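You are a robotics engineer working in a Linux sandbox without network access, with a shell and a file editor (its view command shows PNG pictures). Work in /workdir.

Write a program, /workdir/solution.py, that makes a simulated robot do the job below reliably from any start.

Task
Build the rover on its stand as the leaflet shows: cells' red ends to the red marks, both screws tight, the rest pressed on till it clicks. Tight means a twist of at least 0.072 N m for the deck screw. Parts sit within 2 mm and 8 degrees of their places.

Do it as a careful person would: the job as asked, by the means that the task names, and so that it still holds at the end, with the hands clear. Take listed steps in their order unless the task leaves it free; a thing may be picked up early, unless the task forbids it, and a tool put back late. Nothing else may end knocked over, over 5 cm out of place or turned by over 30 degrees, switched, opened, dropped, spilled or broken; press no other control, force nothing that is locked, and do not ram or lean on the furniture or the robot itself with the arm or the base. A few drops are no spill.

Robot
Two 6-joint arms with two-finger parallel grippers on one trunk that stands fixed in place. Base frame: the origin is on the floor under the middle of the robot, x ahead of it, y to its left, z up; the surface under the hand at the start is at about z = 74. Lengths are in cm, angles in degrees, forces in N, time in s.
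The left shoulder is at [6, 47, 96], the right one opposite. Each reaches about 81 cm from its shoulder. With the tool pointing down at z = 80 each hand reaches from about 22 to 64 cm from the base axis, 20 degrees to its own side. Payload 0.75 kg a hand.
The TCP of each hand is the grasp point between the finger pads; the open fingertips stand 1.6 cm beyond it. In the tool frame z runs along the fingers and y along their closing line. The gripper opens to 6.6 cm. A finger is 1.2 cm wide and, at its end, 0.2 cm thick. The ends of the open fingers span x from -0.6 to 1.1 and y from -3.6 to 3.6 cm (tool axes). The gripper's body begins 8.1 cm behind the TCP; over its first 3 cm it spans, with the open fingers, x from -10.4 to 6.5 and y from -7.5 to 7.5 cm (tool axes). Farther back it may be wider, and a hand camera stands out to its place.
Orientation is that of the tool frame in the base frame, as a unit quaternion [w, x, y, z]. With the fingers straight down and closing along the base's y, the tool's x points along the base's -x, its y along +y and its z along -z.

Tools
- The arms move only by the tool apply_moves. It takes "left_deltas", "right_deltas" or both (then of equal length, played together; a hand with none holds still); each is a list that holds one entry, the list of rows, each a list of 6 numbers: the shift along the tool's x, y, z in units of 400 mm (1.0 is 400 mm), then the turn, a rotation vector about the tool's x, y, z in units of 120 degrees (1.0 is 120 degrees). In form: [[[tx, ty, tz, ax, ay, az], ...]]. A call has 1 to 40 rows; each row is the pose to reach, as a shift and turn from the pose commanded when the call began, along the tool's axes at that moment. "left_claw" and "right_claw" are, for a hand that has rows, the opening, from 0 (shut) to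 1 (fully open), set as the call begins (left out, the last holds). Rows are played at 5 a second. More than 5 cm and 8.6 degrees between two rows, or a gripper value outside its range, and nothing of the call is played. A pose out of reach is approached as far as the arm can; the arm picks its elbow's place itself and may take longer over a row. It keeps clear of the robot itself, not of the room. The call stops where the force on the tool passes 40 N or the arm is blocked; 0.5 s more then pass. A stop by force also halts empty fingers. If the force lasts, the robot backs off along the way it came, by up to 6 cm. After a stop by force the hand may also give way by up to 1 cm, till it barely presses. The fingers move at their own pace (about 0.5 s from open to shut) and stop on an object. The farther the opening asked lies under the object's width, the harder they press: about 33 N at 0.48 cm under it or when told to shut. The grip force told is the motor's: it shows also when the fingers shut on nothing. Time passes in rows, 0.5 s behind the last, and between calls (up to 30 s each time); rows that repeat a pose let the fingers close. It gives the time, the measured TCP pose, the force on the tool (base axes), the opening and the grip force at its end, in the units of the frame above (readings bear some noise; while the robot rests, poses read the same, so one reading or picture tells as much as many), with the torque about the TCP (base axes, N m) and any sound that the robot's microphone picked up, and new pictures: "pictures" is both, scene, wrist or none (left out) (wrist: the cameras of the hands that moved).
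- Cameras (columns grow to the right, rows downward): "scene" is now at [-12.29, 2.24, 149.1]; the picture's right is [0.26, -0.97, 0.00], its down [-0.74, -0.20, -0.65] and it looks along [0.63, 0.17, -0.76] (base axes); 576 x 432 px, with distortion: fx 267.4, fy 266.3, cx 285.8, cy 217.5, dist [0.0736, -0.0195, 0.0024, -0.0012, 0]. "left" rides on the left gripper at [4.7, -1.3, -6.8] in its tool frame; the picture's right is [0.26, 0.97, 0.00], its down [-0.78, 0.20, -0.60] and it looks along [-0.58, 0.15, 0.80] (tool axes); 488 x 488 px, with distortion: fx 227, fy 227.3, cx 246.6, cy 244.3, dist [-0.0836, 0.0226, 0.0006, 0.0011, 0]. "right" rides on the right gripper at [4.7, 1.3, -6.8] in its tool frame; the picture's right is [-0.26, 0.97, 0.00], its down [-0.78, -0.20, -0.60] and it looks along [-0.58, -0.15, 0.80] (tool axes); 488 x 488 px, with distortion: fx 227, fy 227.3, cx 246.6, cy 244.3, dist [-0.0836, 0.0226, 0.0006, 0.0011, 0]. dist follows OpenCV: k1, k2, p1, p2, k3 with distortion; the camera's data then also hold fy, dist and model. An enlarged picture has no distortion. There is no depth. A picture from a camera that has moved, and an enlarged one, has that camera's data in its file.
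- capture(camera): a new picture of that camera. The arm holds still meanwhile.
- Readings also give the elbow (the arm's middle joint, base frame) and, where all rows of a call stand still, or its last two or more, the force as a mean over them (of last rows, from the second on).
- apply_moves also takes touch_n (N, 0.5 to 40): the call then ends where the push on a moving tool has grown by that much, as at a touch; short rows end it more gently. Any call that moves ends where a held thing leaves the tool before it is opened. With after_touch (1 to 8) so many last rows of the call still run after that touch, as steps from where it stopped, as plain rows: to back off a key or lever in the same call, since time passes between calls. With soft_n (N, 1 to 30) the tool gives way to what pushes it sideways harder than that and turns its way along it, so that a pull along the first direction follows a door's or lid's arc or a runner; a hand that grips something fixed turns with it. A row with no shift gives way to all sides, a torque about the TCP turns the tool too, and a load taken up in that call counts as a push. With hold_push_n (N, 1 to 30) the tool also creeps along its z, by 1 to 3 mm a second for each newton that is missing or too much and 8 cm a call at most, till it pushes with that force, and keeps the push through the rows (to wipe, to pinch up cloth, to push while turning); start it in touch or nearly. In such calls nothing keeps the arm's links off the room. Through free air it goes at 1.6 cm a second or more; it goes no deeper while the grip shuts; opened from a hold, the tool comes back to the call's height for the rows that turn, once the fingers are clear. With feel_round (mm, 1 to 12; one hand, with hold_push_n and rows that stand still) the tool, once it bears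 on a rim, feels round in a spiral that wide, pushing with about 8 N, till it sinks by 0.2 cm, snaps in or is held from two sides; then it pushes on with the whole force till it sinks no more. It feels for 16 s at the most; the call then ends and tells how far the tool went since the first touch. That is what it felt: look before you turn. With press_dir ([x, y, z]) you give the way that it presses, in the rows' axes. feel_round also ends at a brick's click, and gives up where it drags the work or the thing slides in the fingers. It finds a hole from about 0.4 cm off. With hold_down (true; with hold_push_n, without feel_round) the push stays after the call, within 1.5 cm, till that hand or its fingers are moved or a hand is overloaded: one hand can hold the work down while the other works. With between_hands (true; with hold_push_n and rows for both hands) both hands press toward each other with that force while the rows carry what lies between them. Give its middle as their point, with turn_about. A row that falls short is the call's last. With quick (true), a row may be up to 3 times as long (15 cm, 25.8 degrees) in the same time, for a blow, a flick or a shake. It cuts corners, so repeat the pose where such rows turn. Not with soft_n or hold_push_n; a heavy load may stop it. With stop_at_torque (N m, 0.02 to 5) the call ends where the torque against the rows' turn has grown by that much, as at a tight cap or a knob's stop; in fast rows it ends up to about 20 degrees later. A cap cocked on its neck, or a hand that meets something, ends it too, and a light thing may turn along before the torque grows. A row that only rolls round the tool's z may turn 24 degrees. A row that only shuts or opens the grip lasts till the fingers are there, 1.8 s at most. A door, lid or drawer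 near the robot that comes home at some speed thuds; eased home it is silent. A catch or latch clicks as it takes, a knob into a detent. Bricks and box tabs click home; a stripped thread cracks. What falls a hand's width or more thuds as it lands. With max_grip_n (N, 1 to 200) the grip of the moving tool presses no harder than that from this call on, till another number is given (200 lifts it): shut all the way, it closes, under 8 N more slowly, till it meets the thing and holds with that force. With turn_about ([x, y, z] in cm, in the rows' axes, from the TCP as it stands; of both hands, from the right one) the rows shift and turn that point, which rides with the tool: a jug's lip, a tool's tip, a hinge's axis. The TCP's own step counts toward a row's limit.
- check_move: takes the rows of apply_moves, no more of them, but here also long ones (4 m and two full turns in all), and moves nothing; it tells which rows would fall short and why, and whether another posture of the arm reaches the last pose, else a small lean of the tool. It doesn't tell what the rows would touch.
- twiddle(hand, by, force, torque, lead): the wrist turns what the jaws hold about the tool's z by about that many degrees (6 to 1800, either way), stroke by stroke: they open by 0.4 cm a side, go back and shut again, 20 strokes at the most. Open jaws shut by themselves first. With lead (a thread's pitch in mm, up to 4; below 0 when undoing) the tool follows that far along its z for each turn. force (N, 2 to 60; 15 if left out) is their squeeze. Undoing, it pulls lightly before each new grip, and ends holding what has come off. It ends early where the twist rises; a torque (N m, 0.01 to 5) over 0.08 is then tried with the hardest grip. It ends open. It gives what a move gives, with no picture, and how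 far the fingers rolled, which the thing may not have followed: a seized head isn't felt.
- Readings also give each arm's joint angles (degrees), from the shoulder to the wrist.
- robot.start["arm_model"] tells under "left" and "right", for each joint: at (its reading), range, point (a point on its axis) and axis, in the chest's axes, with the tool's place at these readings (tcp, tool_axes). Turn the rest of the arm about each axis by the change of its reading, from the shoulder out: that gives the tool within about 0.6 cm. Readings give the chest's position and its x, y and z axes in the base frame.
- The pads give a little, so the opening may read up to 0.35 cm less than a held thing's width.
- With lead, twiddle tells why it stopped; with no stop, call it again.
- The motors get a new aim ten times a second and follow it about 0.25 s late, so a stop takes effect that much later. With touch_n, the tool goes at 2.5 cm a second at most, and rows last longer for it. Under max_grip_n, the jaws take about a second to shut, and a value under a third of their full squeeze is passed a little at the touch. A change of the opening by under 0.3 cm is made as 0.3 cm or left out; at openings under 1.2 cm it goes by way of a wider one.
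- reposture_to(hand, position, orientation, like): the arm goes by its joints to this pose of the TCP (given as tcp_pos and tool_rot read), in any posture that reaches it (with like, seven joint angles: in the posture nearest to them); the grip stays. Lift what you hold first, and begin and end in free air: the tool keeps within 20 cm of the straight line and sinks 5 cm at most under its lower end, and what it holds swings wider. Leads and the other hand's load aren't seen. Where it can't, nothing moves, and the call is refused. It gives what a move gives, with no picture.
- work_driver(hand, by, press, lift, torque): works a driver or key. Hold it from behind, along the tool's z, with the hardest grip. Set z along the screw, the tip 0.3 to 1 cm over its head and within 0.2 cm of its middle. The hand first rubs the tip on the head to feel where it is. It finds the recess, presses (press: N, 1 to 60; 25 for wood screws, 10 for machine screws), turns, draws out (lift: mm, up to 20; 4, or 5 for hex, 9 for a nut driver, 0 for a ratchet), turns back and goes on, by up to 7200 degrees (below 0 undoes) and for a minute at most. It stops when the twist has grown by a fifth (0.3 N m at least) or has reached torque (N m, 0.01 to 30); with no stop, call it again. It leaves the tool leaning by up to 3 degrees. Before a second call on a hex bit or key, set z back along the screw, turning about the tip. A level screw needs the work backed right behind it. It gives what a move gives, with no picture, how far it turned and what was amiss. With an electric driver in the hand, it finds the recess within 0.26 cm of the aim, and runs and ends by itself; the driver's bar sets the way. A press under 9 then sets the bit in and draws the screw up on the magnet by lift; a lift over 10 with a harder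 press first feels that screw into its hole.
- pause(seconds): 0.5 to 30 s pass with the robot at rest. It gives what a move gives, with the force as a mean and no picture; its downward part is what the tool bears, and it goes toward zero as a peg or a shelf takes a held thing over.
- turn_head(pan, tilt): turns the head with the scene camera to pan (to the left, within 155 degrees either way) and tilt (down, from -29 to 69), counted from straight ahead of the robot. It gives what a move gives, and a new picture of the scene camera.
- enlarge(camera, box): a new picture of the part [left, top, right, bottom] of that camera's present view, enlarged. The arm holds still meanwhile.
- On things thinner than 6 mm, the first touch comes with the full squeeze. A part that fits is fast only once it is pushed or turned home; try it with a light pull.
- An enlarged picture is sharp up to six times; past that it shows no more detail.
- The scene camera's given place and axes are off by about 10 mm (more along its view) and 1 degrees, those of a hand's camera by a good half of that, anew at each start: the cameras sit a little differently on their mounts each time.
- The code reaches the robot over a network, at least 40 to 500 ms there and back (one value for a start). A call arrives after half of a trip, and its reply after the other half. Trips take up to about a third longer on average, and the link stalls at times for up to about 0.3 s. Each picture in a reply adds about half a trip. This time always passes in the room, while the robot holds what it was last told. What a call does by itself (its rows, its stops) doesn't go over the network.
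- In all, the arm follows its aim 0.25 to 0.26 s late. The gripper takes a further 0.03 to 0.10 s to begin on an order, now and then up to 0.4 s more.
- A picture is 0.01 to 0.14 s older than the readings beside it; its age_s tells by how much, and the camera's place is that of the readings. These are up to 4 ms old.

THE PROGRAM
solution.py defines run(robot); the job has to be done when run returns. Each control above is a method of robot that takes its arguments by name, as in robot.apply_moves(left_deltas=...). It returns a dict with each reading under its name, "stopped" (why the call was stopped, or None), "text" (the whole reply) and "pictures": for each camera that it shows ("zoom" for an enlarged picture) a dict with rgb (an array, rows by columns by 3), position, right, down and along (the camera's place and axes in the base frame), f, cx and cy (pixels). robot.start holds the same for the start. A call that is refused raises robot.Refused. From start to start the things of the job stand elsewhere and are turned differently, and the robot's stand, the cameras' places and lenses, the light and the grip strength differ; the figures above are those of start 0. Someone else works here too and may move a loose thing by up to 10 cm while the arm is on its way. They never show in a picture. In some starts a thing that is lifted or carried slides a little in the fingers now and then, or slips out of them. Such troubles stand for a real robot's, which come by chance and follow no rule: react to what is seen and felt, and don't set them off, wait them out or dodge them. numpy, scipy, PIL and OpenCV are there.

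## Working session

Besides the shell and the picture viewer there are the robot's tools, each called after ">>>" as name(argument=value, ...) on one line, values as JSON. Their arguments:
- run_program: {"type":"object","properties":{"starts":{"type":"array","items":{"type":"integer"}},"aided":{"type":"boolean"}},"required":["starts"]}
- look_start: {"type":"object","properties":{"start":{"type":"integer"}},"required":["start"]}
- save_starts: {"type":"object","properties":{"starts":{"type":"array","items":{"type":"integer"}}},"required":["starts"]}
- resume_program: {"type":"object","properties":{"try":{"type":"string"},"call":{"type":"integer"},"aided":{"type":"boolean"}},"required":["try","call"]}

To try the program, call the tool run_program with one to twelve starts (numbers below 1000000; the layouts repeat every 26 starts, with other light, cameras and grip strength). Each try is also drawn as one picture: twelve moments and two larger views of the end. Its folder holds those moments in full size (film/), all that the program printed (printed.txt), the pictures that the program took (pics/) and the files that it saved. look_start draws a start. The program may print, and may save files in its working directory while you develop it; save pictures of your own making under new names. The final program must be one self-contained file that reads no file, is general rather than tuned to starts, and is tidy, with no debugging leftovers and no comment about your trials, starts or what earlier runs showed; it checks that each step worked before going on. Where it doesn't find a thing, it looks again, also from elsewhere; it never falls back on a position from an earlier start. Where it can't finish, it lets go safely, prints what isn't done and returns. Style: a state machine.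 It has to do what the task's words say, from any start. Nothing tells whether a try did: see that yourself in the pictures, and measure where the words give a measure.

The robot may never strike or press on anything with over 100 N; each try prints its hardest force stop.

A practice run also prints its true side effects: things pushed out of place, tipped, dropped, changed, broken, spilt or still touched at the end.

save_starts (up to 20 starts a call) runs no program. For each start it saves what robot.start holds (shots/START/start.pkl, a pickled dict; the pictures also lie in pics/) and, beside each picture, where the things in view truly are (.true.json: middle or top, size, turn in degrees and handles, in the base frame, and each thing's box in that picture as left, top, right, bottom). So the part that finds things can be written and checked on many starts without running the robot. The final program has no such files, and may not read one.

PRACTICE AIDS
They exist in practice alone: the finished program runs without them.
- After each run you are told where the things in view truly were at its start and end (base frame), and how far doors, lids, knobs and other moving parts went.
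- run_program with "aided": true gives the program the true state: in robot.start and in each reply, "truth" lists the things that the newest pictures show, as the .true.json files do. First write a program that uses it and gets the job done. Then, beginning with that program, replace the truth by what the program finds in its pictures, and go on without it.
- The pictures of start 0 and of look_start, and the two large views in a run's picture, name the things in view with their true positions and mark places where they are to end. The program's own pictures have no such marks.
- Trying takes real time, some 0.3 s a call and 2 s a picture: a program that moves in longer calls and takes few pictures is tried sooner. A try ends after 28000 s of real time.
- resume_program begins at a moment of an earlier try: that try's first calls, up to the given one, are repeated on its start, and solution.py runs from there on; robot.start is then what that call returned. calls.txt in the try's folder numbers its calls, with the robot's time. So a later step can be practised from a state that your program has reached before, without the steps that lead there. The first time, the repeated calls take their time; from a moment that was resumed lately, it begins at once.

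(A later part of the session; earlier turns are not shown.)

```bash
cd /workdir; sed -n 312,452p src/h_job.py
```

```text
    def land(self, arm, tips, way):
        """Sets shut fingertips on the rover, from a little way off."""
        self.look_at_rover(arm, apply(self.bench.rover, self.bench.built.hull))
        arm.settle(backed(tips, 0.8 * way), (0.1, 1))
        arm.slide(tips, CREEP, free=False)

    def steady(self, tips, place, force):
        """Has the other hand hold the rover down, which would tip on its stand when pressed at a place. True if it does."""
        bench, arm, helper = self.bench, self.arm, self.arm.partner
        hold, firmness = holding_pose(bench, arm, [arm.tips(), tips], arm.opening + RELEASE_SLACK, place, force)
        note('  hold', round(firmness), firmness and apply(inv(bench.rover), hold[:3, 3]), firmness and round(angle_between(hold[:3, 2], -EZ)))
        if hold is None or self.failures >= 6:
            return False
        bench.go(helper, helper.solve(backed(hold, -2 * EZ)), 0)
        self.land(helper, hold, -EZ)
        helper.bear_down(hold, firmness)
        return True

    def lift_off(self):
        """Lifts the hand that held the rover down."""
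        helper = self.arm.partner
        if not helper.parked and self.bench.room(helper, helper.joints) < 1:
            helper.relax()
            helper.slide(shift(0, 0, 2) @ helper.tips(), MEDIUM)

    def ease_off(self):
        self.lift_off()
        self.bench.park(self.arm.partner)

    def press(self, seat, tips, point, play=np.inf):
        """Pushes harder and harder on a point of the fingertips' frame, and rocks the part, till there is a sound.

        The push leans against any drift to the side. False if a light one leaves the point short by more than some play."""
        arm, rover = self.arm, self.bench.rover[:3, :3]
        way, pivot, start = rover @ seat.way, apply(tips, point), apply(arm.tips(), point)
        force = PUSHES[0] * rover @ seat.thrust
        arm.push(tips, 0 * force, force, point)
        report(self, PUSHES[0])
        if "snap" not in arm.heard and (pivot - apply(arm.tips(), point)) @ way > play:
            return False
        felt = 0
        for size in PUSHES[1:]:
            size = size if felt < MOST_FORCE - 5 else force @ way
            for rock in [0 * EZ] + (seat.rocks(size) + [0 * EZ] if size > PUSHES[1] else []):
                drift, felt = apply(arm.tips(), point) - start, max(felt, norm(arm.force))
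                if "snap" in arm.heard or "pop" in arm.heard or norm(drift) > 0.7 or felt > MOST_FORCE:
                    return True
                before, force = force, size * rover @ seat.thrust - np.clip(20 * (drift - way * (drift @ way)), -4, 4)
                arm.push(nudged(tips, pivot, np.r_[0, 0, 0, rover @ rock]), before, force, point, 2 if rock.any() else 4)
                if "snap" in arm.heard or not rock.any(): report(self, size)
            felt = max(felt, norm(arm.force))
        return True

    def lower(self, goal, way, stroke, look, search, tries):
        """Lowers the load along a way into a fit. Where it catches, stirs it round; then lifts it, looks and tries again.

        Yields the pose meant for the fingertips whenever the load seems to have gone in."""
        arm, kind = self.arm, self.arm.load.kind
        middle = arm.load.shape.bounds.mean((0, 1)) * (kind != "driver")

        def tips(short):
            return shift(*aside - way * short) @ goal @ inv(arm.held())

        def carried(state):
            return arm.tips(None, state) @ arm.held(state)

        def offset():
            return apply(carried(arm.state), middle) - apply(goal, middle)

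        def gap():
            return -offset() @ way * ("snap" not in arm.heard)

        def advance(short):
            arm.slide(tips(short), CREEP, free=False)
            if not short and kind not in ("screw", "cell"):
                arm.push(tips(0), way * 0, way * 3, apply(arm.held(), middle), 2)
            report(self, round(short, 2), goal)

        stages = [(stroke - past, stroke - past + lag) for past, lag in ((0.45, 0.25), (1.2, 0.5)) if stroke > past + 0.1]
        stages.append((0, max(0.25, 0.12 * stroke)))
        for _ in range(tries):
            aside, stirs = search.best(), [] if kind in ("screw", "driver") else list(STIRS)
            search.missed(aside)
            arm.slide(tips(stroke + 0.35))
            look()
            arm.settle(tips(stroke + 0.3), (0.045, 0.5))
            report(self, f'aim {(100 * self.bench.rover[:3, :3].T @ aside).round().astype(int)}', goal)
            for short, caught in stages:
                advance(short)
                while (before := gap()) > caught and stirs:
                    radius = stirs.pop(0)
                    arm.stir(tips(before), apply(arm.held(), middle), radius * normals(way), 10 * radius * way, 3 * way)
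                    report(self, f'stir{radius}', goal)
                    if gap() < before - 0.15:
                        aside = offset() - way * (offset() @ way)
                        advance(short)
                if gap() > caught:
                    break
            else:
                yield tips(0)
            left = gap()
            arm.relax()
            if abs(left - stroke) < 0.3:
                arm.touches(carried, middle, way, left - stroke)
            arm.slide(shift(*way * (gap() - stroke - 0.4)) @ arm.tips())

    def insert(self):
        """Brings the part into its seat, presses it home if it is one that clicks, and lets go."""
        bench, arm, part, seat, goal = self.bench, self.arm, self.arm.load, self.todo[0], self.plan.goal
        look = functools.partial(self.look_at_rover, arm, apply(goal, part.shape.hull))
        self.look_at_rover(arm, apply(bench.rover, bench.built.hull))
        firm = not seat.tips_rover or self.steady(goal @ inv(arm.held()), apply(goal, seat.spot), seat.burden)
        arm.heard = ""
        for tips in self.lower(goal, bench.rover[:3, :3] @ seat.way, seat.stroke, look,
                               Search(bench.rover[:3, :3] @ seat.way), 2 + self.watches):
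            if seat.span or not (seat.clicks and firm) or self.press(seat, tips, apply(arm.held(), seat.spot), 0.2):
                break
        else:
            if self.watches < 2:
                return self.watch
            self.retries = 0
            raise Trouble(f"the {part.kind} does not go into its place")
        part.pose, part.perched, self.placed = bench.rover @ seat.pose, True, part
        bench.loose.append(part)
        self.release(RELEASE_SLACK)
        if arm.heard.rfind("snap") > arm.heard.rfind("pop"):
            return self.advance
        return self.mend if "pop" in arm.heard and "snap" not in arm.heard else self.check

    def watch_load(self, points):
        """Has the other hand's camera look at some points of the load from two sides. Gives from how many it saw them."""
        bench, arm, helper, middle = self.bench, self.arm, self.arm.partner, points.mean(0)
        self.lift_off()
        postures = bench.viewpoints(helper, middle, (5, 8, 11), (20, 40, 55, 70))
        sights, seen_from = unit((helper.tips(postures) @ helper.mount)[:, :3, 3] - middle), []
        in_the_way = gaps(obstacles(arm, arm.joints)[:1] + bench.fitted, middle + np.arange(2, 14.0)[:, None, None] * sights)
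        costs = 3 * abs(sights[:, 2] - 0.5) + 2 * ramp(0.3 - in_the_way).sum(0) + 0.3 * bench.random.random(len(postures))
        for _ in range(min(4, len(postures))):
            alike = sum(abs(unit(sights[:, :2]) @ side) for side in seen_from)
            best = (costs + 2 * alike + np.linalg.norm(postures - helper.joints, axis=1) / 300).argmin()
            costs += np.exp(-np.linalg.norm(sights - sights[best], axis=1) / 0.2)
```

```bash
cd /workdir; cat src/g_plan.py
```

```text
# ---------------------------------------------------------------- planning how to handle a part

class Seat:
    """Where a part belongs on the rover, and how it gets there: along a way, of which the stroke lies in the fit.

    It is pressed at a spot of its frame, or poked at some; with a span, the fingers open that far and grip it there anew.
    If the fit leaves no room for the fingers, the part drops the last bit."""

    def __init__(self, kind, t, stroke, spot, way=-EZ, lean=(0, 0, 0), drop=0.0, pokes=None, span=0):
        self.kind, self.pose, self.stroke, self.way, self.thrust = kind, t, stroke, way, way + lean
        self.goal, self.spot, self.pokes = shift(*-drop * way) @ t, np.array(spot, float), pokes or [spot]
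        self.span = span
        self.clicks = kind not in ("motor", "cell", "deck", "screw")
        self.tips_rover = kind in ("motor", "clip", "bumper", "deck", "screw", "antenna", "wheel")
        self.burden = self.thrust * (19 if self.clicks else 8)  # N

    def rocks(self, force):
        """Turns that help the part home. One that is pressed from the side is not rocked in a way that lifts its mate."""
        sizes = abs(self.pose[:3, :3]) @ (SHAPES[self.kind].high - SHAPES[self.kind].low)
        return [sign * axis * np.clip(14 / abs(sizes @ np.cross(axis, self.way)), 1.3, force / 4.5)
                for axis in ((EX, EY) if self.way[2] else (EZ,)) for sign in (-1, 1)]


SEATS = [Seat("motor", shift(3.6, 3.975, 1.125), 0.8, (0, 0.2, 1.125)),
         Seat("motor", shift(-3.6, 3.975, 1.125) @ spin(0, 180, 0), 0.8, (0, 0.2, -1.125)),
         *[Seat("clip", shift(3.6 * side, 2.2, 0), 2.3, (0, 0, 2.7), lean=(0, -0.1, 0), pokes=[(0, 0, 2.7), (0.5 * side, 0, 2.7)])
           for side in (1, -1)],
         Seat("cell", shift(0, -1.0, 0.925) @ spin(0, 0, 180), 0.4, (0, 0, 0.925), drop=0.45),
         Seat("cell", shift(0, -4.1, 0.925), 0.4, (0, 0, 0.925), drop=0.45),
         Seat("bumper", shift(0, -6.4, 0), 0.95, (0, -0.6, 0.6), lean=(0, 0.15, 0), span=1.4),
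         Seat("deck", shift(0, 0, DECK_TOP), 0.85, (0, 0.5, 0)),
         *[Seat("screw", shift(x, y, DECK_TOP + SCREW_RISE), 0.8, (0, 0, 0.41)) for x, y in SCREW_HOLES],
         Seat("controller", shift(0, 0.89, DECK_TOP), 0.6, (0, 0, 1.17), lean=(0, -0.05, 0)),
         Seat("shield", shift(0, 0.6, DECK_TOP + 1.0), 0.6, (0, 0, 1.8), lean=(0, -0.05, 0)),
         Seat("sonar", shift(0, -4.89, DECK_TOP), 0.7, (0, 0.13, 3.12), lean=(0, 0.15, 0)),
         Seat("antenna", shift(0, 5.08, DECK_TOP), 0.8, (0, 0, 6.0)),
         Seat("red dome", shift(2, -3.1, DECK_TOP), 0.7, (0, 0, 2.0)),
         Seat("green dome", shift(-2, -3.1, DECK_TOP), 0.7, (0, 0, 2.0)),
         *[Seat("wheel", spin(0, 90 - 90 * side, 0) @ shift(5.55, 5.95, 1.125 * side), 1.1, (1.88, 0, 0), -side * EX,
                (0, 0, -0.25)) for side in (1, -1)]]

# Spots of parts, in their frames, on which a hand can hold the rover down.
HOLDS = {"chassis": [(x, y, 0) for x in (-4.35, 4.35) for y in (-3.7, -2.5, -0.8, 0.3)],
         "deck": [(x, y, 0) for x, y in ((-0.7, -2.5), (0.7, -2.5), (0, -2.9), (-1.6, -1.7), (1.6, -1.7), (0, -0.2))],
         "shield": [(0, -0.35, 1.8)]}

# For each kind: the middle of a grip, the line on which the fingers close, the width there, and how poor a grip it is.
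DOME_GRIPS = [((0, 0, 1.1), EX, 1.3, 0), ((0, 0, 1.0), EZ, 2.0, 1.5)]
GRIPS = {
    "motor": [((0, y, z), EX, 1.87, abs(y - 0.1)) for y in (0.1, 0.8, -1.6) for z in (0.35, -0.35)]
    + [((0, 0.1, 0), EZ, 2.25, 0.5)],
    "clip": [((0, 0, 1.9), EX, 3.4, 0), ((0, 0, 2.45), EY, 1.2, 0.3)] + [((x, 0, 1.35), EZ, 2.7, 1.5) for x in (-1.5, 1.5)],
    "cell": [((x, 0, 0), EY, 1.85, 0.5 * abs(x)) for x in (0, -1, 1, -2.2, 2.2)],
    "bumper": [((x, -1.27, 1.2), EY, 0.625, 1) for x in (-0.17, 0.17, -2.4, 2.4)]
    + [((x, -0.44, 0.7), EY, 2.28, 0) for x in (-4.2, 4.2)] + [((x, 0.1, 0.7), EX, 1.4, 0.7) for x in (-4.2, 4.2)],
    "deck": [((0, y, -0.3), EX, 5.79, 0.5 * abs(y - 0.3)) for y in (0.3, -1.2, 1.8, -3.5, 4.1)],
    "screw": [((0, 0, 0.2), EX, 0.9, 0), ((0, 0, -0.43), EZ, 1.68, 2.5)],
    "controller": [((0, y, 0.65), EX, 3.8, 0.6 * abs(y)) for y in (0, -1.5, 1.5)] + [((0, 0, 0.65), EY, 5.6, 0.7)],
    "shield": [((0, 0, 0.75), EX, 3.4, 0), ((0, 0, 1.1), EY, 3.52, 0.3)],
    "sonar": [((0, 0, 0.6), EX, 2.78, 0), ((0, 0.13, 1.9), EX, 4.5, 0.4), ((0, 0.13, 1.56), EZ, 3.12, 1.5)],
    "red dome": DOME_GRIPS, "green dome": DOME_GRIPS,
    "antenna": [((0, 0, 1.1), EX, 1.57, 0), ((0, 0, 2.7), EX, 0.55, 3)],
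    "wheel": [((0.93, 0, 0), EY, 5.2, 0), ((0.94, 0, 1.3), EX, 1.88, 1.0)]}
BITES = ((0, 0.25, 0), (0, 0.55, 0.2), (0, 0.02, 0.8), (0.25, 0.2, 0.5), (-0.25, 0.2, 0.5))  # sideways, deep, how poor
SIGHT = unit((-4.4, 0, 8.5))  # from a hand's camera to its fingertips, in their frame
PICK_SLACK, RELEASE_SLACK, HELD_GIVE, APPROACH = 1.1, 0.5, 0.12, 4.0
RELAY_COST, AWKWARD, STRAY_FORCE, STRAY_SLOPE = 5.0, 9.0, 3.5, 0.25
DRIVER_WIDTH, DRIVER_LIFT, DRIVER_WEIGHT = 4.2, 7.5, 3.0


def symmetries(kind):
    if kind in ROUND:
        return np.array([spin(*ROUND[kind] * angle) for angle in range(0, 360, 15)])
    return np.array([spin(0, 0, angle) for angle in ((0, 180) if kind in ("clip", "shield") else (0,))])


class Grasps:
    """Ways to hold a kind of part, as poses of the fingertips in the part's frame.

    Each has a width, a cost, and a depth by which the fingers may seem to cut into other things."""

    def __init__(self, kind, poses, widths, costs, gives):
        self.kind, self.poses, self.widths, self.costs, self.gives = kind, poses, widths, costs, gives

    def around(self, t):
        """The poses (symmetry, grasp) of the fingertips on a part at a pose."""
        return t @ symmetries(self.kind)[:, None] @ self.poses

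    def with_that_of(self, arm):
        return Grasps(self.kind, np.vstack([self.poses, inv(arm.held())[None]]), np.r_[self.widths, arm.opening + 0.1],
                      np.r_[self.costs, 0], np.r_[self.gives, HELD_GIVE])

    def likeness(self, grasp):
        """How alike each of the grasps is to another, from 0 to 1."""
        apart = np.linalg.norm(self.poses[:, :3, 3] - grasp[:3, 3], axis=1)
        return np.exp(-apart - 3 * np.linalg.norm(self.poses[:, :3, 2] - grasp[:3, 2], axis=1))


@functools.cache
def grasps_of(kind):
    found = []
    for middle, across, width, poor in GRIPS[kind]:
        base = pose(np.c_[np.roll(across, -1), across, np.roll(across, 1)], middle)
        for flip, angle, (side, deep, worse) in itertools.product((0, 180), range(0, 360, 10), BITES):
            found.append((base @ spin(0, angle, 0) @ spin(0, 0, flip) @ shift(side, 0, deep), width, poor + worse, 0.03))
    columns = [np.array(column) for column in zip(*found)]
    if kind in ("screw", "antenna"):  # seen along their axes, these don't show how they sit
        columns[2] += 3 * ramp((abs(columns[0][:, 2, :3] @ SIGHT) - 0.7) / 0.25)
    keep = gaps([Thing(kind, np.eye(4))], *hand_spheres(columns[0], columns[1] + 0.1)).min(1) > -0.03
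    return Grasps(kind, *[column[keep] for column in columns])


def way_in(tips):
    """The way on which fingertips come down to their poses: half along the fingers, half from above."""
    return APPROACH * unit(tips[..., :3, 2] - EZ)


def backed(tips, way):
    out = tips.copy()
    out[..., :3, 3] -= way
    return out


def over_table(tips, opening):
    """How high the lowest corner of the fingertips is over the table."""
    return tips[..., 2, 3] - 0.5 * abs(tips[..., 2, 0]) - (opening / 2 + 0.15) * abs(tips[..., 2, 1]) - TABLE_TOP


def shortfall(room, wanted, weight):
    return np.where(room < 0, np.inf, weight * ramp(1 - room / wanted) ** 2)


def hand_costs(arm, tips, openings, things, lead_in, gives=0.03, slack=0.0):
    """How awkward it is for an arm to work at poses (..., 4, 4) of its fingertips; infinite where it can't.

    The hand comes and goes on its usual way, and also on a lead-in, with the fingers closer by the slack."""
    shape, tips = tips.shape[:-2], tips.reshape(-1, 4, 4)
    openings, gives = (np.broadcast_to(values, shape).ravel() for values in (openings, gives))
    costs = np.full(len(tips), np.inf)
    lowest = over_table(tips, openings) + gives
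    body = (tips[:, 2, :3] @ HAND_SPHERES[:, :3].T - HAND_SPHERES[:, 3]).min(1) + tips[:, 2, 3] - TABLE_TOP
    live = np.nonzero((lowest > 0) & (body > 0))[0]
    ways = [way_in(tips[live]), np.broadcast_to(lead_in, (len(live), 3))]
    joints = arm.solve(np.array([tips[live]] + [backed(tips[live], way) for way in ways]))
    margin = joint_margin(joints).min(0)
    found = (shortfall(margin, 12, 3) + shortfall(margin, 4, 8) + shortfall(lowest[live], 0.2, 1.5)
             + shortfall(body[live] - 0.4, 1.7, 4) + 0.6 * (1 + tips[live, 2, 2])
             + 4 * ramp((0.8 - tips[live, 2, :3] @ unit(arm.mount[:3, 3])) / 0.5) ** 2)
    if things:
        some = np.nonzero(found < np.inf)[0]
        room = np.inf
        for way, closer in zip(ways, (0, slack)):
            centres, radii = arm.spheres(joints[0, some], openings[live[some]] - closer, False)
            for share in (0, 0.2, 0.5, 1):
                room = np.minimum(room, gaps(things, centres - way[some, None] * share, radii))
        found[some] += (shortfall(room[:, radii == 0].min(1) + gives[live[some]], 0.4, 5)
                        + shortfall(room[:, radii > 0].min(1) - 0.2, 1.9, 7))
    costs[live] = found
    return costs.reshape(shape)


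def easiest(arms, tips, openings, penalties, things, lead_in=-2.5 * EZ):
    """Of many poses of the fingertips the least awkward one for any of some arms, as cost, arm and index."""
    best, (openings, penalties) = (np.inf, None, None), np.broadcast_arrays(openings, penalties, tips[:, 0, 0])[:2]
    for arm in arms:
        costs = hand_costs(arm, tips, openings, (), lead_in) + penalties
        for some in np.array_split(np.argsort(costs), len(costs) // 300 + 1):
            if costs[some[0]] >= best[0]:
                break
            found = hand_costs(arm, tips[some], openings[some], things, lead_in) + penalties[some]
            if found.min() < best[0]:
                best = found.min(), arm, some[found.argmin()]
    return best


class Options:
    """For each arm and grasp, the cheapest of some variants of a pose of the fingertips.

    Obstacles are taken into account only for those that come into question."""

    def __init__(self, bench, tips, openings, penalties, gives, things, lead_in=-2.5 * EZ, slack=0.0):
        self.bench, self.tips, self.things, self.lead_in, self.slack = bench, tips, things, lead_in, slack
        self.openings, self.penalties, self.gives = (np.broadcast_to(values, tips.shape[:2]) for values in (
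            np.minimum(openings, FULL_OPENING), penalties, gives))
        self.all = np.array([hand_costs(arm, tips, self.openings, (), lead_in, gives) for arm in bench.arms]) + penalties
        self.costs, self.checked, self.extra = self.all.min(1), np.zeros(self.all.shape, bool), np.zeros(self.all.shape)

    def check(self, side, grasp, rest):
        """Whether the best variant of a grasp was checked already; if not, the most promising options now are."""
        if self.checked[side, self.all[side, :, grasp].argmin(), grasp]:
            return True
        promise = np.where(self.checked[side], np.inf, self.all[side] + rest)
        promise[self.all[side, :, grasp].argmin(), grasp] = -1
        order = np.argsort(promise.ravel())[:60]
        some = np.unravel_index(order[promise.ravel()[order] < np.inf], promise.shape)
        self.all[side][some] = self.penalties[some] + self.extra[side][some] + hand_costs(
            self.bench.arms[side], self.tips[some], self.openings[some], self.things, self.lead_in, self.gives[some],
            self.slack)
        self.checked[side][some], self.costs = True, self.all.min(1)
        return False

    def disfavour(self, side, tips, cost):
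        """Gives an extra cost to the options with an arm's fingertips near a pose. False if they had it already."""
        alike = np.linalg.norm((self.tips - tips)[..., :3, :] * [1, 1, 1, 0.3], axis=(2, 3)) < 0.6
        more = np.maximum(cost * alike - self.extra[side], 0)
        self.extra[side] += more
        self.all[side] += more
        self.costs = self.all.min(1)
        return more.any()

    def chosen(self, side, grasp):
        variant = self.all[side, :, grasp].argmin()
        return self.tips[variant, grasp], self.openings[variant, grasp]


def pick_options(bench, part, grasps, shunned, things):
    """The grasps on a lying part, also askew: it then turns into line as the fingers close."""
    straight = grasps.around(part.pose)
    tips, askew = [], np.repeat([0, -12, 12, -24, 24], len(straight))[:, None]
    for angle in askew[::len(straight), 0]:
        tips.append(straight.copy())
        tips[-1][..., :3, :3] = turn(0, 0, angle) @ straight[..., :3, :3]
    tips = np.concatenate(tips)
    penalties = grasps.costs + abs(askew) / 6 + 8 * tips[..., 2, 1] ** 2 + 2 * sum(map(grasps.likeness, shunned))
    return Options(bench, tips, grasps.widths + PICK_SLACK + abs(askew) * (0.02 + 0.008 * grasps.widths), penalties,
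                   grasps.gives, things)


def pick_cost(bench, part, things):
    """How awkward it is to get any proper grasp on a part among things."""
    options = pick_options(bench, part, grasps_of(part.kind), (), things)
    while options.costs.min() < np.inf and not options.check(*np.unravel_index(options.costs.argmin(), options.costs.shape), 0):
        pass
    return options.costs.min()


def holding_options(bench, arm, grasps):
    """The one option of an arm that holds a part already, by the last of the grasps."""
    options = Options(bench, grasps.around(arm.tips() @ arm.held())[:1], arm.opening, np.inf, 0, ())
    options.checked[:], options.costs[bench.arms.index(arm), -1] = True, 0
    return options


def free_places(bench, part, count):
    """Places on the table that are well clear of everything else, spread out and near to the arms."""
    places = np.array(list(itertools.product(np.arange(24, 56.0), np.arange(-50, 51.0), [TABLE_TOP + 0.6])))
    places = places[bench.inside(places) > 0.5 * part.shape.radius - 2]
    room = gaps(bench.things([part]), places, most=7.0)
    chosen = []
    while len(chosen) < count and len(places):
        best = (room - 0.05 * places[:, 0] - 0.03 * abs(places[:, 1])).argmax()
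        chosen.append(places[best] - 0.6 * EZ)
        apart = np.linalg.norm(places - places[best], axis=1) > 8
        places, room = places[apart], room[apart]
    return chosen


class Plan:
    """The next move with a part: to its seat if one grasp will do for that, else to a place on the table."""

    def __init__(self, bench, part, seat, relays, shunned):
        self.part, self.cost, grasps = part, np.inf, grasps_of(part.kind)
        holder = next((arm for arm in bench.arms if arm.load is part), None)
        grasps = grasps.with_that_of(holder) if holder else grasps
        self.picks = (holding_options(bench, holder, grasps) if holder
                      else pick_options(bench, part, grasps, shunned, bench.things()))
        penalties = 2 * grasps.costs + 4 * sum(map(grasps.likeness, shunned))
        self.stops = [Options(bench, grasps.around(bench.rover @ seat.goal), grasps.widths + RELEASE_SLACK, penalties,
                              grasps.gives, bench.things([part]), bench.rover[:3, :3] @ seat.way * (seat.stroke + 1.5),
                              RELEASE_SLACK)]
        if relays:
            self.add_stops(bench, grasps)
        for _ in range(300):
            moves = self.cheapest()
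            if not moves or (all([options.check(side, grasp, rest) for options, side, grasp, rest in moves])
                             and self.leaves_room(bench, seat, *moves[-1][1:3])):
                break
        else:
            return
        if moves:
            (_, side, grasp, rest), (stop, *_) = moves[:2]
            self.arm, self.cost = bench.arms[side], self.picks.costs[side, grasp] + rest[grasp]
            self.grasp, self.width = grasps.poses[grasp], grasps.widths[grasp]
            tips, self.opening = self.picks.chosen(side, grasp)
            self.pick = inv(part.pose) @ tips
            self.goal, self.direct = stop.chosen(side, grasp)[0] @ inv(self.grasp), stop is self.stops[0]

    def leaves_room(self, bench, seat, side, grasp):
        """Whether a way of fitting the part stands; one that keeps the other hand from holding the rover gets dearer."""
        stop, (tips, opening) = self.stops[0], self.stops[0].chosen(side, grasp)
        if not seat.tips_rover:
            return True
        hold, _ = holding_pose(bench, bench.arms[side], [backed(tips, stop.lead_in), tips], opening,
                               apply(bench.rover @ seat.pose, seat.spot), seat.burden)
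        return hold is not None or not stop.disfavour(side, tips, 14 if seat.clicks else 7)

    def add_stops(self, bench, grasps):
        kind, others = self.part.kind, bench.things([self.part])
        for place in free_places(bench, self.part, 9):
            for rest, risk in TABLE_RESTS[kind]:
                for t in yawed(kind, [rest], place, 20):
                    room = gaps(others, apply(t, SHAPES[kind].hull)).min()
                    if room > 1:
                        tips = grasps.around(t)
                        tips = tips if upright(kind, t) or kind not in ROUND else tips[::12]
                        self.stops.append(Options(bench, tips, grasps.widths + PICK_SLACK,
                                                  grasps.costs + risk + (3 - room) / 4, grasps.gives, others))

    def cheapest(self):
        """The cheapest chain of pickings and settings down, each as options, arm, grasp and the cost of the rest."""
        costs = np.array([stop.costs for stop in self.stops])
        onward = [np.r_[0, np.full(len(costs) - 1, np.inf)]]
        for _ in range(2 if len(costs) > 1 else 0):
            carried = (costs + onward[-1][:, None, None]).min(0)
            onward.append(np.r_[0, RELAY_COST + (costs[1:] + carried).min((1, 2))])
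        moves, source = [], self.picks
        for later in onward[::-1]:
            options = costs + later[:, None, None]
            total = source.costs + options.min(0)
            if total.min() == np.inf:
                return None
            side, grasp = np.unravel_index(total.argmin(), total.shape)
            stop = self.stops[options[:, side, grasp].argmin()]
            moves += [(source, side, grasp, options.min(0)[side]), (stop, side, grasp, source.costs[side])]
            if stop is self.stops[0]:
                return moves
            source = stop


class Shift:
    """A plan to pinch a part anyhow and put it down at a free place, where it is easier to get at."""

    def __init__(self, bench, part, holder=None):
        self.part, self.width, self.direct = part, None, False
        if holder:
            self.cost, self.arm, tips, self.opening = 0, holder, holder.tips(), holder.opening + PICK_SLACK
            part.pose = tips @ holder.held()
        else:
            self.cost, self.arm, tips, self.opening = self.pinch(bench, part, bench.things())
        places, others = free_places(bench, part, 9), bench.things([part])
        if self.cost == np.inf or not places:
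            self.cost = np.inf
            return
        self.pick = self.grasp = inv(part.pose) @ tips
        to_plumb = Rotation.align_vectors([-EZ], [tips[:3, 2]])[0].as_rotvec(degrees=True)
        for share in (0, 0.33, 0.67, 1):
            tipped = spin(*share * to_plumb) @ part.pose
            points = apply(tipped, part.shape.hull)
            foot = np.r_[points.mean(0)[:2], min(points[:, 2].min(), over_table(tipped @ self.grasp, self.opening) + TABLE_TOP)]
            goals = np.array([shift(*place) @ spin(0, 0, yaw) @ shift(*-foot) @ tipped
                              for place in places for yaw in range(0, 360, 10)])
            room = np.array([gaps(others, apply(t, part.shape.hull)).min() for t in goals])
            cost, _, best = easiest([self.arm], goals @ self.grasp, self.opening, shortfall(room - 0.5, 2.5, 4), others)
            if cost < np.inf:
                self.goal = goals[best]
                return
        self.cost = np.inf

    @staticmethod
    def pinch(bench, part, things):
        """The least awkward of many pinches on the middles of a part's pieces, as cost, arm, pose and opening."""
        random, sizes = bench.random, np.diff(part.shape.bounds, axis=1)[:, 0]
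        middles = np.vstack([(part.shape.bounds.mean(1) + share * sizes * np.eye(3)[sizes.argmax(1)])[sizes.min(1) > 0.3]
                             for share in (0, 0, -0.25, 0.25)])
        low, high = np.array([(-180, 115, -35, -0.3, 0.1, 1.3), (360, 180, 35, 0.3, 0.55, FULL_OPENING)])

        def poses(choices):
            """Each choice holds three angles, two depths of the bite, the opening, a half turn and a piece."""
            tips = np.tile(np.eye(4), (len(choices), 1, 1))
            tips[:, :3, :3] = Rotation.from_euler("ZYZ", choices[:, :3] + choices[:, 6:7] * EZ, degrees=True).as_matrix()
            tips[:, :3, 3] = apply(part.pose, choices[:, 7:]) + (tips[:, :3, [0, 2]] @ choices[:, 3:5, None])[..., 0]
            return tips

        def best_of(arm, choices):
            tips = poses(choices)
            across = abs(tips[:, :3, 1] @ part.pose[:3, :3])
            if part.kind in ROUND:
                across = np.c_[across @ ROUND[part.kind], np.linalg.norm(across * (1 - ROUND[part.kind]), axis=1)]
            bite = np.minimum(choices[:, 4], 0.55 - abs(choices[:, 3])) + 0.15 * (part.kind not in ROUND or part.kind == "screw")
            penalties = (8 * (1 - across.max(1)) + 8 * tips[:, 2, 1] ** 2 + 0.15 * choices[:, 5] + 16 * ramp(1 - bite / 0.45) ** 2
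                         + 0.3 * np.linalg.norm(choices[:, 7:] - part.shape.centre, axis=1))
            cost, _, best = easiest([arm], tips, choices[:, 5], penalties, things)
            return cost, choices[best or 0]

        def drawn_by_lot(count):
            return np.c_[random.uniform(low, high, (count, 6)), random.choice((0, 180), count), random.choice(middles, count)]

        found = []
        for arm in bench.arms:
            choices = drawn_by_lot(30000)
            margins = joint_margin(arm.solve(poses(choices)))
            angles = random.choice(choices[margins >= min(-4, np.quantile(margins, 0.98)), :3], len(choices))
            cost, choice = best_of(arm, np.c_[angles, choices[:, 3:]])
            for scale in (1, 0.6, 0.3, 0.15) * int(cost < np.inf):
                choices = np.tile(choice, (1500, 1))
                choices[1:, :6] += scale * random.normal(0, (12, 6, 10, 0.15, 0.1, 0.5), (1499, 6))
                choices[:, :6] = np.clip(choices[:, :6], low, high)
                cost, choice = best_of(arm, choices)
            found.append((cost, arm, poses(choice[None])[0], choice[5]))
        return min(found, key=lambda option: option[0])


def shift_plan(bench, part):
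    """The best plan to shift a part, or, if that makes it much easier, first one that is in the way."""
    plan = Shift(bench, part)
    for other in sorted(bench.loose, key=lambda other: norm(other.centre - part.centre)):
        if plan.cost > AWKWARD and other is not part and norm(other.centre - part.centre) < 20 and other.shifts < 2:
            if Shift.pinch(bench, part, bench.things([other]))[0] + 3 < plan.cost:
                first = Shift(bench, other)
                if first.cost < plan.cost:
                    return first
    return plan


def best_plan(bench, parts, seat, shunned=()):
    """The best plan for any of some like parts; grasps like the shunned ones are avoided."""
    best = min((Plan(bench, part, seat, False, shunned) for part in parts), key=lambda plan: plan.cost)
    if best.cost > RELAY_COST + 3:
        best = min([best] + [Plan(bench, part, seat, True, shunned) for part in parts], key=lambda plan: plan.cost)
    for part in parts:
        if best.cost == np.inf:
            holder = next((arm for arm in bench.arms if arm.load is part), None)
            best = Shift(bench, part, holder) if holder else shift_plan(bench, part)
    if best.cost == np.inf:
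        raise Trouble(f"there is no way to bring the {seat.kind} to its place")
    return best


def pressing_pose(arms, points, penalties, way, things):
    """The easiest pose of shut fingertips that press along a way on one of some points, as cost, arm, pose and point."""
    angles = np.array(list(itertools.product(range(0, 360, 20), (0, 14, 28, 40, 50, 60), range(0, 360, 30))))
    tips = np.tile(np.eye(4), (len(angles), 1, 1))
    tips[:, :3, :3] = (Rotation.align_vectors([way], [EZ])[0] * Rotation.from_euler("ZYZ", angles, degrees=True)).as_matrix()
    tips[:, :3, 3] = -np.clip(3 * tips[:, :3, 0] @ way, -0.5, 0.5)[:, None] * tips[:, :3, 0]
    awkward = angles[:, 1] ** 2 / 900 + 3 * abs(tips[:, :3, 1] @ way)
    placed = np.concatenate([shift(*point) @ tips for point in points])
    cost, arm, best = easiest(arms, backed(placed, 0.45 * way), 0, np.add.outer(penalties, awkward).ravel(), things, 2 * way)
    return (cost, arm, placed[best], best // len(tips)) if arm else (cost, None, None, None)


def holding_spots(bench):
    return np.array([apply(thing.pose, spot) for thing in bench.fitted for spot in HOLDS.get(thing.kind, ())])


def holding_pose(bench, arm, poses, opening, place, force):
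    """Where and how hard the other hand holds the rover down while an arm goes through some poses and presses at a place.

    The force, in the rover's frame, may stray; it must not tip the rover over any edge of what the stand bears."""
    spots, place = holding_spots(bench), apply(inv(bench.rover), place)
    outward, reach = BORNE[:, :2], BORNE[:, 2]
    forces = force + STRAY_FORCE * np.vstack([normals(force), -normals(force)])
    moments = ((place[2] + 0.3) * forces[:, :2] @ outward.T - forces[:, 2:] * (outward @ place[:2] - reach)).max(0)
    local = apply(inv(bench.rover), spots)
    levers = reach - local[:, :2] @ outward.T - STRAY_SLOPE * (local[:, 2:] + 0.3)
    needed = np.maximum(moments / np.maximum(levers, 0.3), 0).max(1)
    things = bench.things() + [thing for tips in poses + [backed(poses[-1], way_in(poses[-1]))]
                               for thing in obstacles(arm, arm.solve(tips), opening)]
    _, helper, tips, best = pressing_pose([arm.partner], spots, needed / 3 + 6 * ramp(0.6 - levers.min(1)), -EZ, things)
    return (tips, np.clip(needed[best] + 5, 10, 22)) if helper else (None, 0)


def clamping_poses(bench, arm, seat):
    """Poses in which an arm grips the middle of the bumper's bar, one finger midway between the posts, as cost and pose."""
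    things, tilts = [thing for thing in bench.things() if thing.kind != seat.kind], np.arange(-5, 16, 2.5)
    for yaw in (0, 180):
        tips = np.array([bench.rover @ seat.pose @ shift(0, -1.27, 3.2) @ spin(0, 0, yaw) @ spin(0, 180 - tilt, 0)
                         @ shift(0.19, 0, 2.2) for tilt in tilts])
        cost, _, best = easiest([arm], tips, seat.span, abs(tilts - 5) / 5, things)
        yield cost, tips[best or 0]


def poking_pose(bench, seat, spot):
    """The arm and the pose with which to press on a spot of a part, best so that the other hand can hold the rover."""
    found, way = [], bench.rover[:3, :3] @ seat.way
    for arm in bench.arms:
        for cost, tips in clamping_poses(bench, arm, seat) if seat.span else [
                pressing_pose([arm], [spot], [0], way, bench.things())[::2]]:
            if cost < np.inf:
                unheld = seat.tips_rover and holding_pose(bench, arm, [tips], seat.span, spot, seat.burden)[0] is None
                found.append((cost + 14 * unheld + bench.random.random(), arm, tips))
    return min(found, key=lambda option: option[0], default=(0, None, None))[1:]


def driving_pose(bench, arm, grasp, head, start):
    """The easiest pose of the driver with its bit on a screw's head for an arm that comes from some joints, and its cost.

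    The wrist should not swing the driver about on the way, and the elbow should stay bent."""
    poses = np.array([shift(*head) @ spin(0, 0, yaw) for yaw in range(0, 360, 5)])
    joints = np.nan_to_num(arm.solve(poses @ grasp))
    penalties = (abs(joints - start)[:, 3:].max(1) / 70) ** 2 + 2 * ramp((65 - joints[:, 2]) / 30) ** 2
    cost, _, best = easiest([arm], poses @ grasp, DRIVER_WIDTH, penalties, bench.things([bench.driver]))
    return poses[best or 0], cost


def driver_grasp(bench, heads):
    """An arm and a grasp on the driver's side with which it gets to the screws, and from which its camera sees the bit."""
    found = []
    for arm, yaw, tilt, height, bite in itertools.product(bench.arms, range(0, 360, 90), range(40, 95, 10), (13.3, 15.3),
                                                          (0.9, 1.5)):
        grasp = shift(0, 0, height) @ spin(0, 0, yaw) @ spin(0, 180 - tilt, 0) @ spin(0, 0, 180) @ shift(0, 0, bite)
        eye = apply(grasp, arm.mount[:3, 3])
        cost = hand_costs(arm, (bench.driver.pose @ grasp)[None], FULL_OPENING, bench.things(), -DRIVER_LIFT * EZ)[0]
        cost += 8 * ramp((0.26 - abs(eye[:2]).max() / eye[2]) / 0.08) + (1.5 - bite)
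        driver = bench.driver.pose
        for head in heads:
            if cost < np.inf:
                driver, more = driving_pose(bench, arm, grasp, head, arm.solve(driver @ grasp))
                cost += more
        found.append((cost, arm, grasp))
    cost, arm, grasp = min(found, key=lambda option: option[0])
    if cost == np.inf:
        raise Trouble("there is no way to bring the driver to the screws")
    return arm, grasp
```

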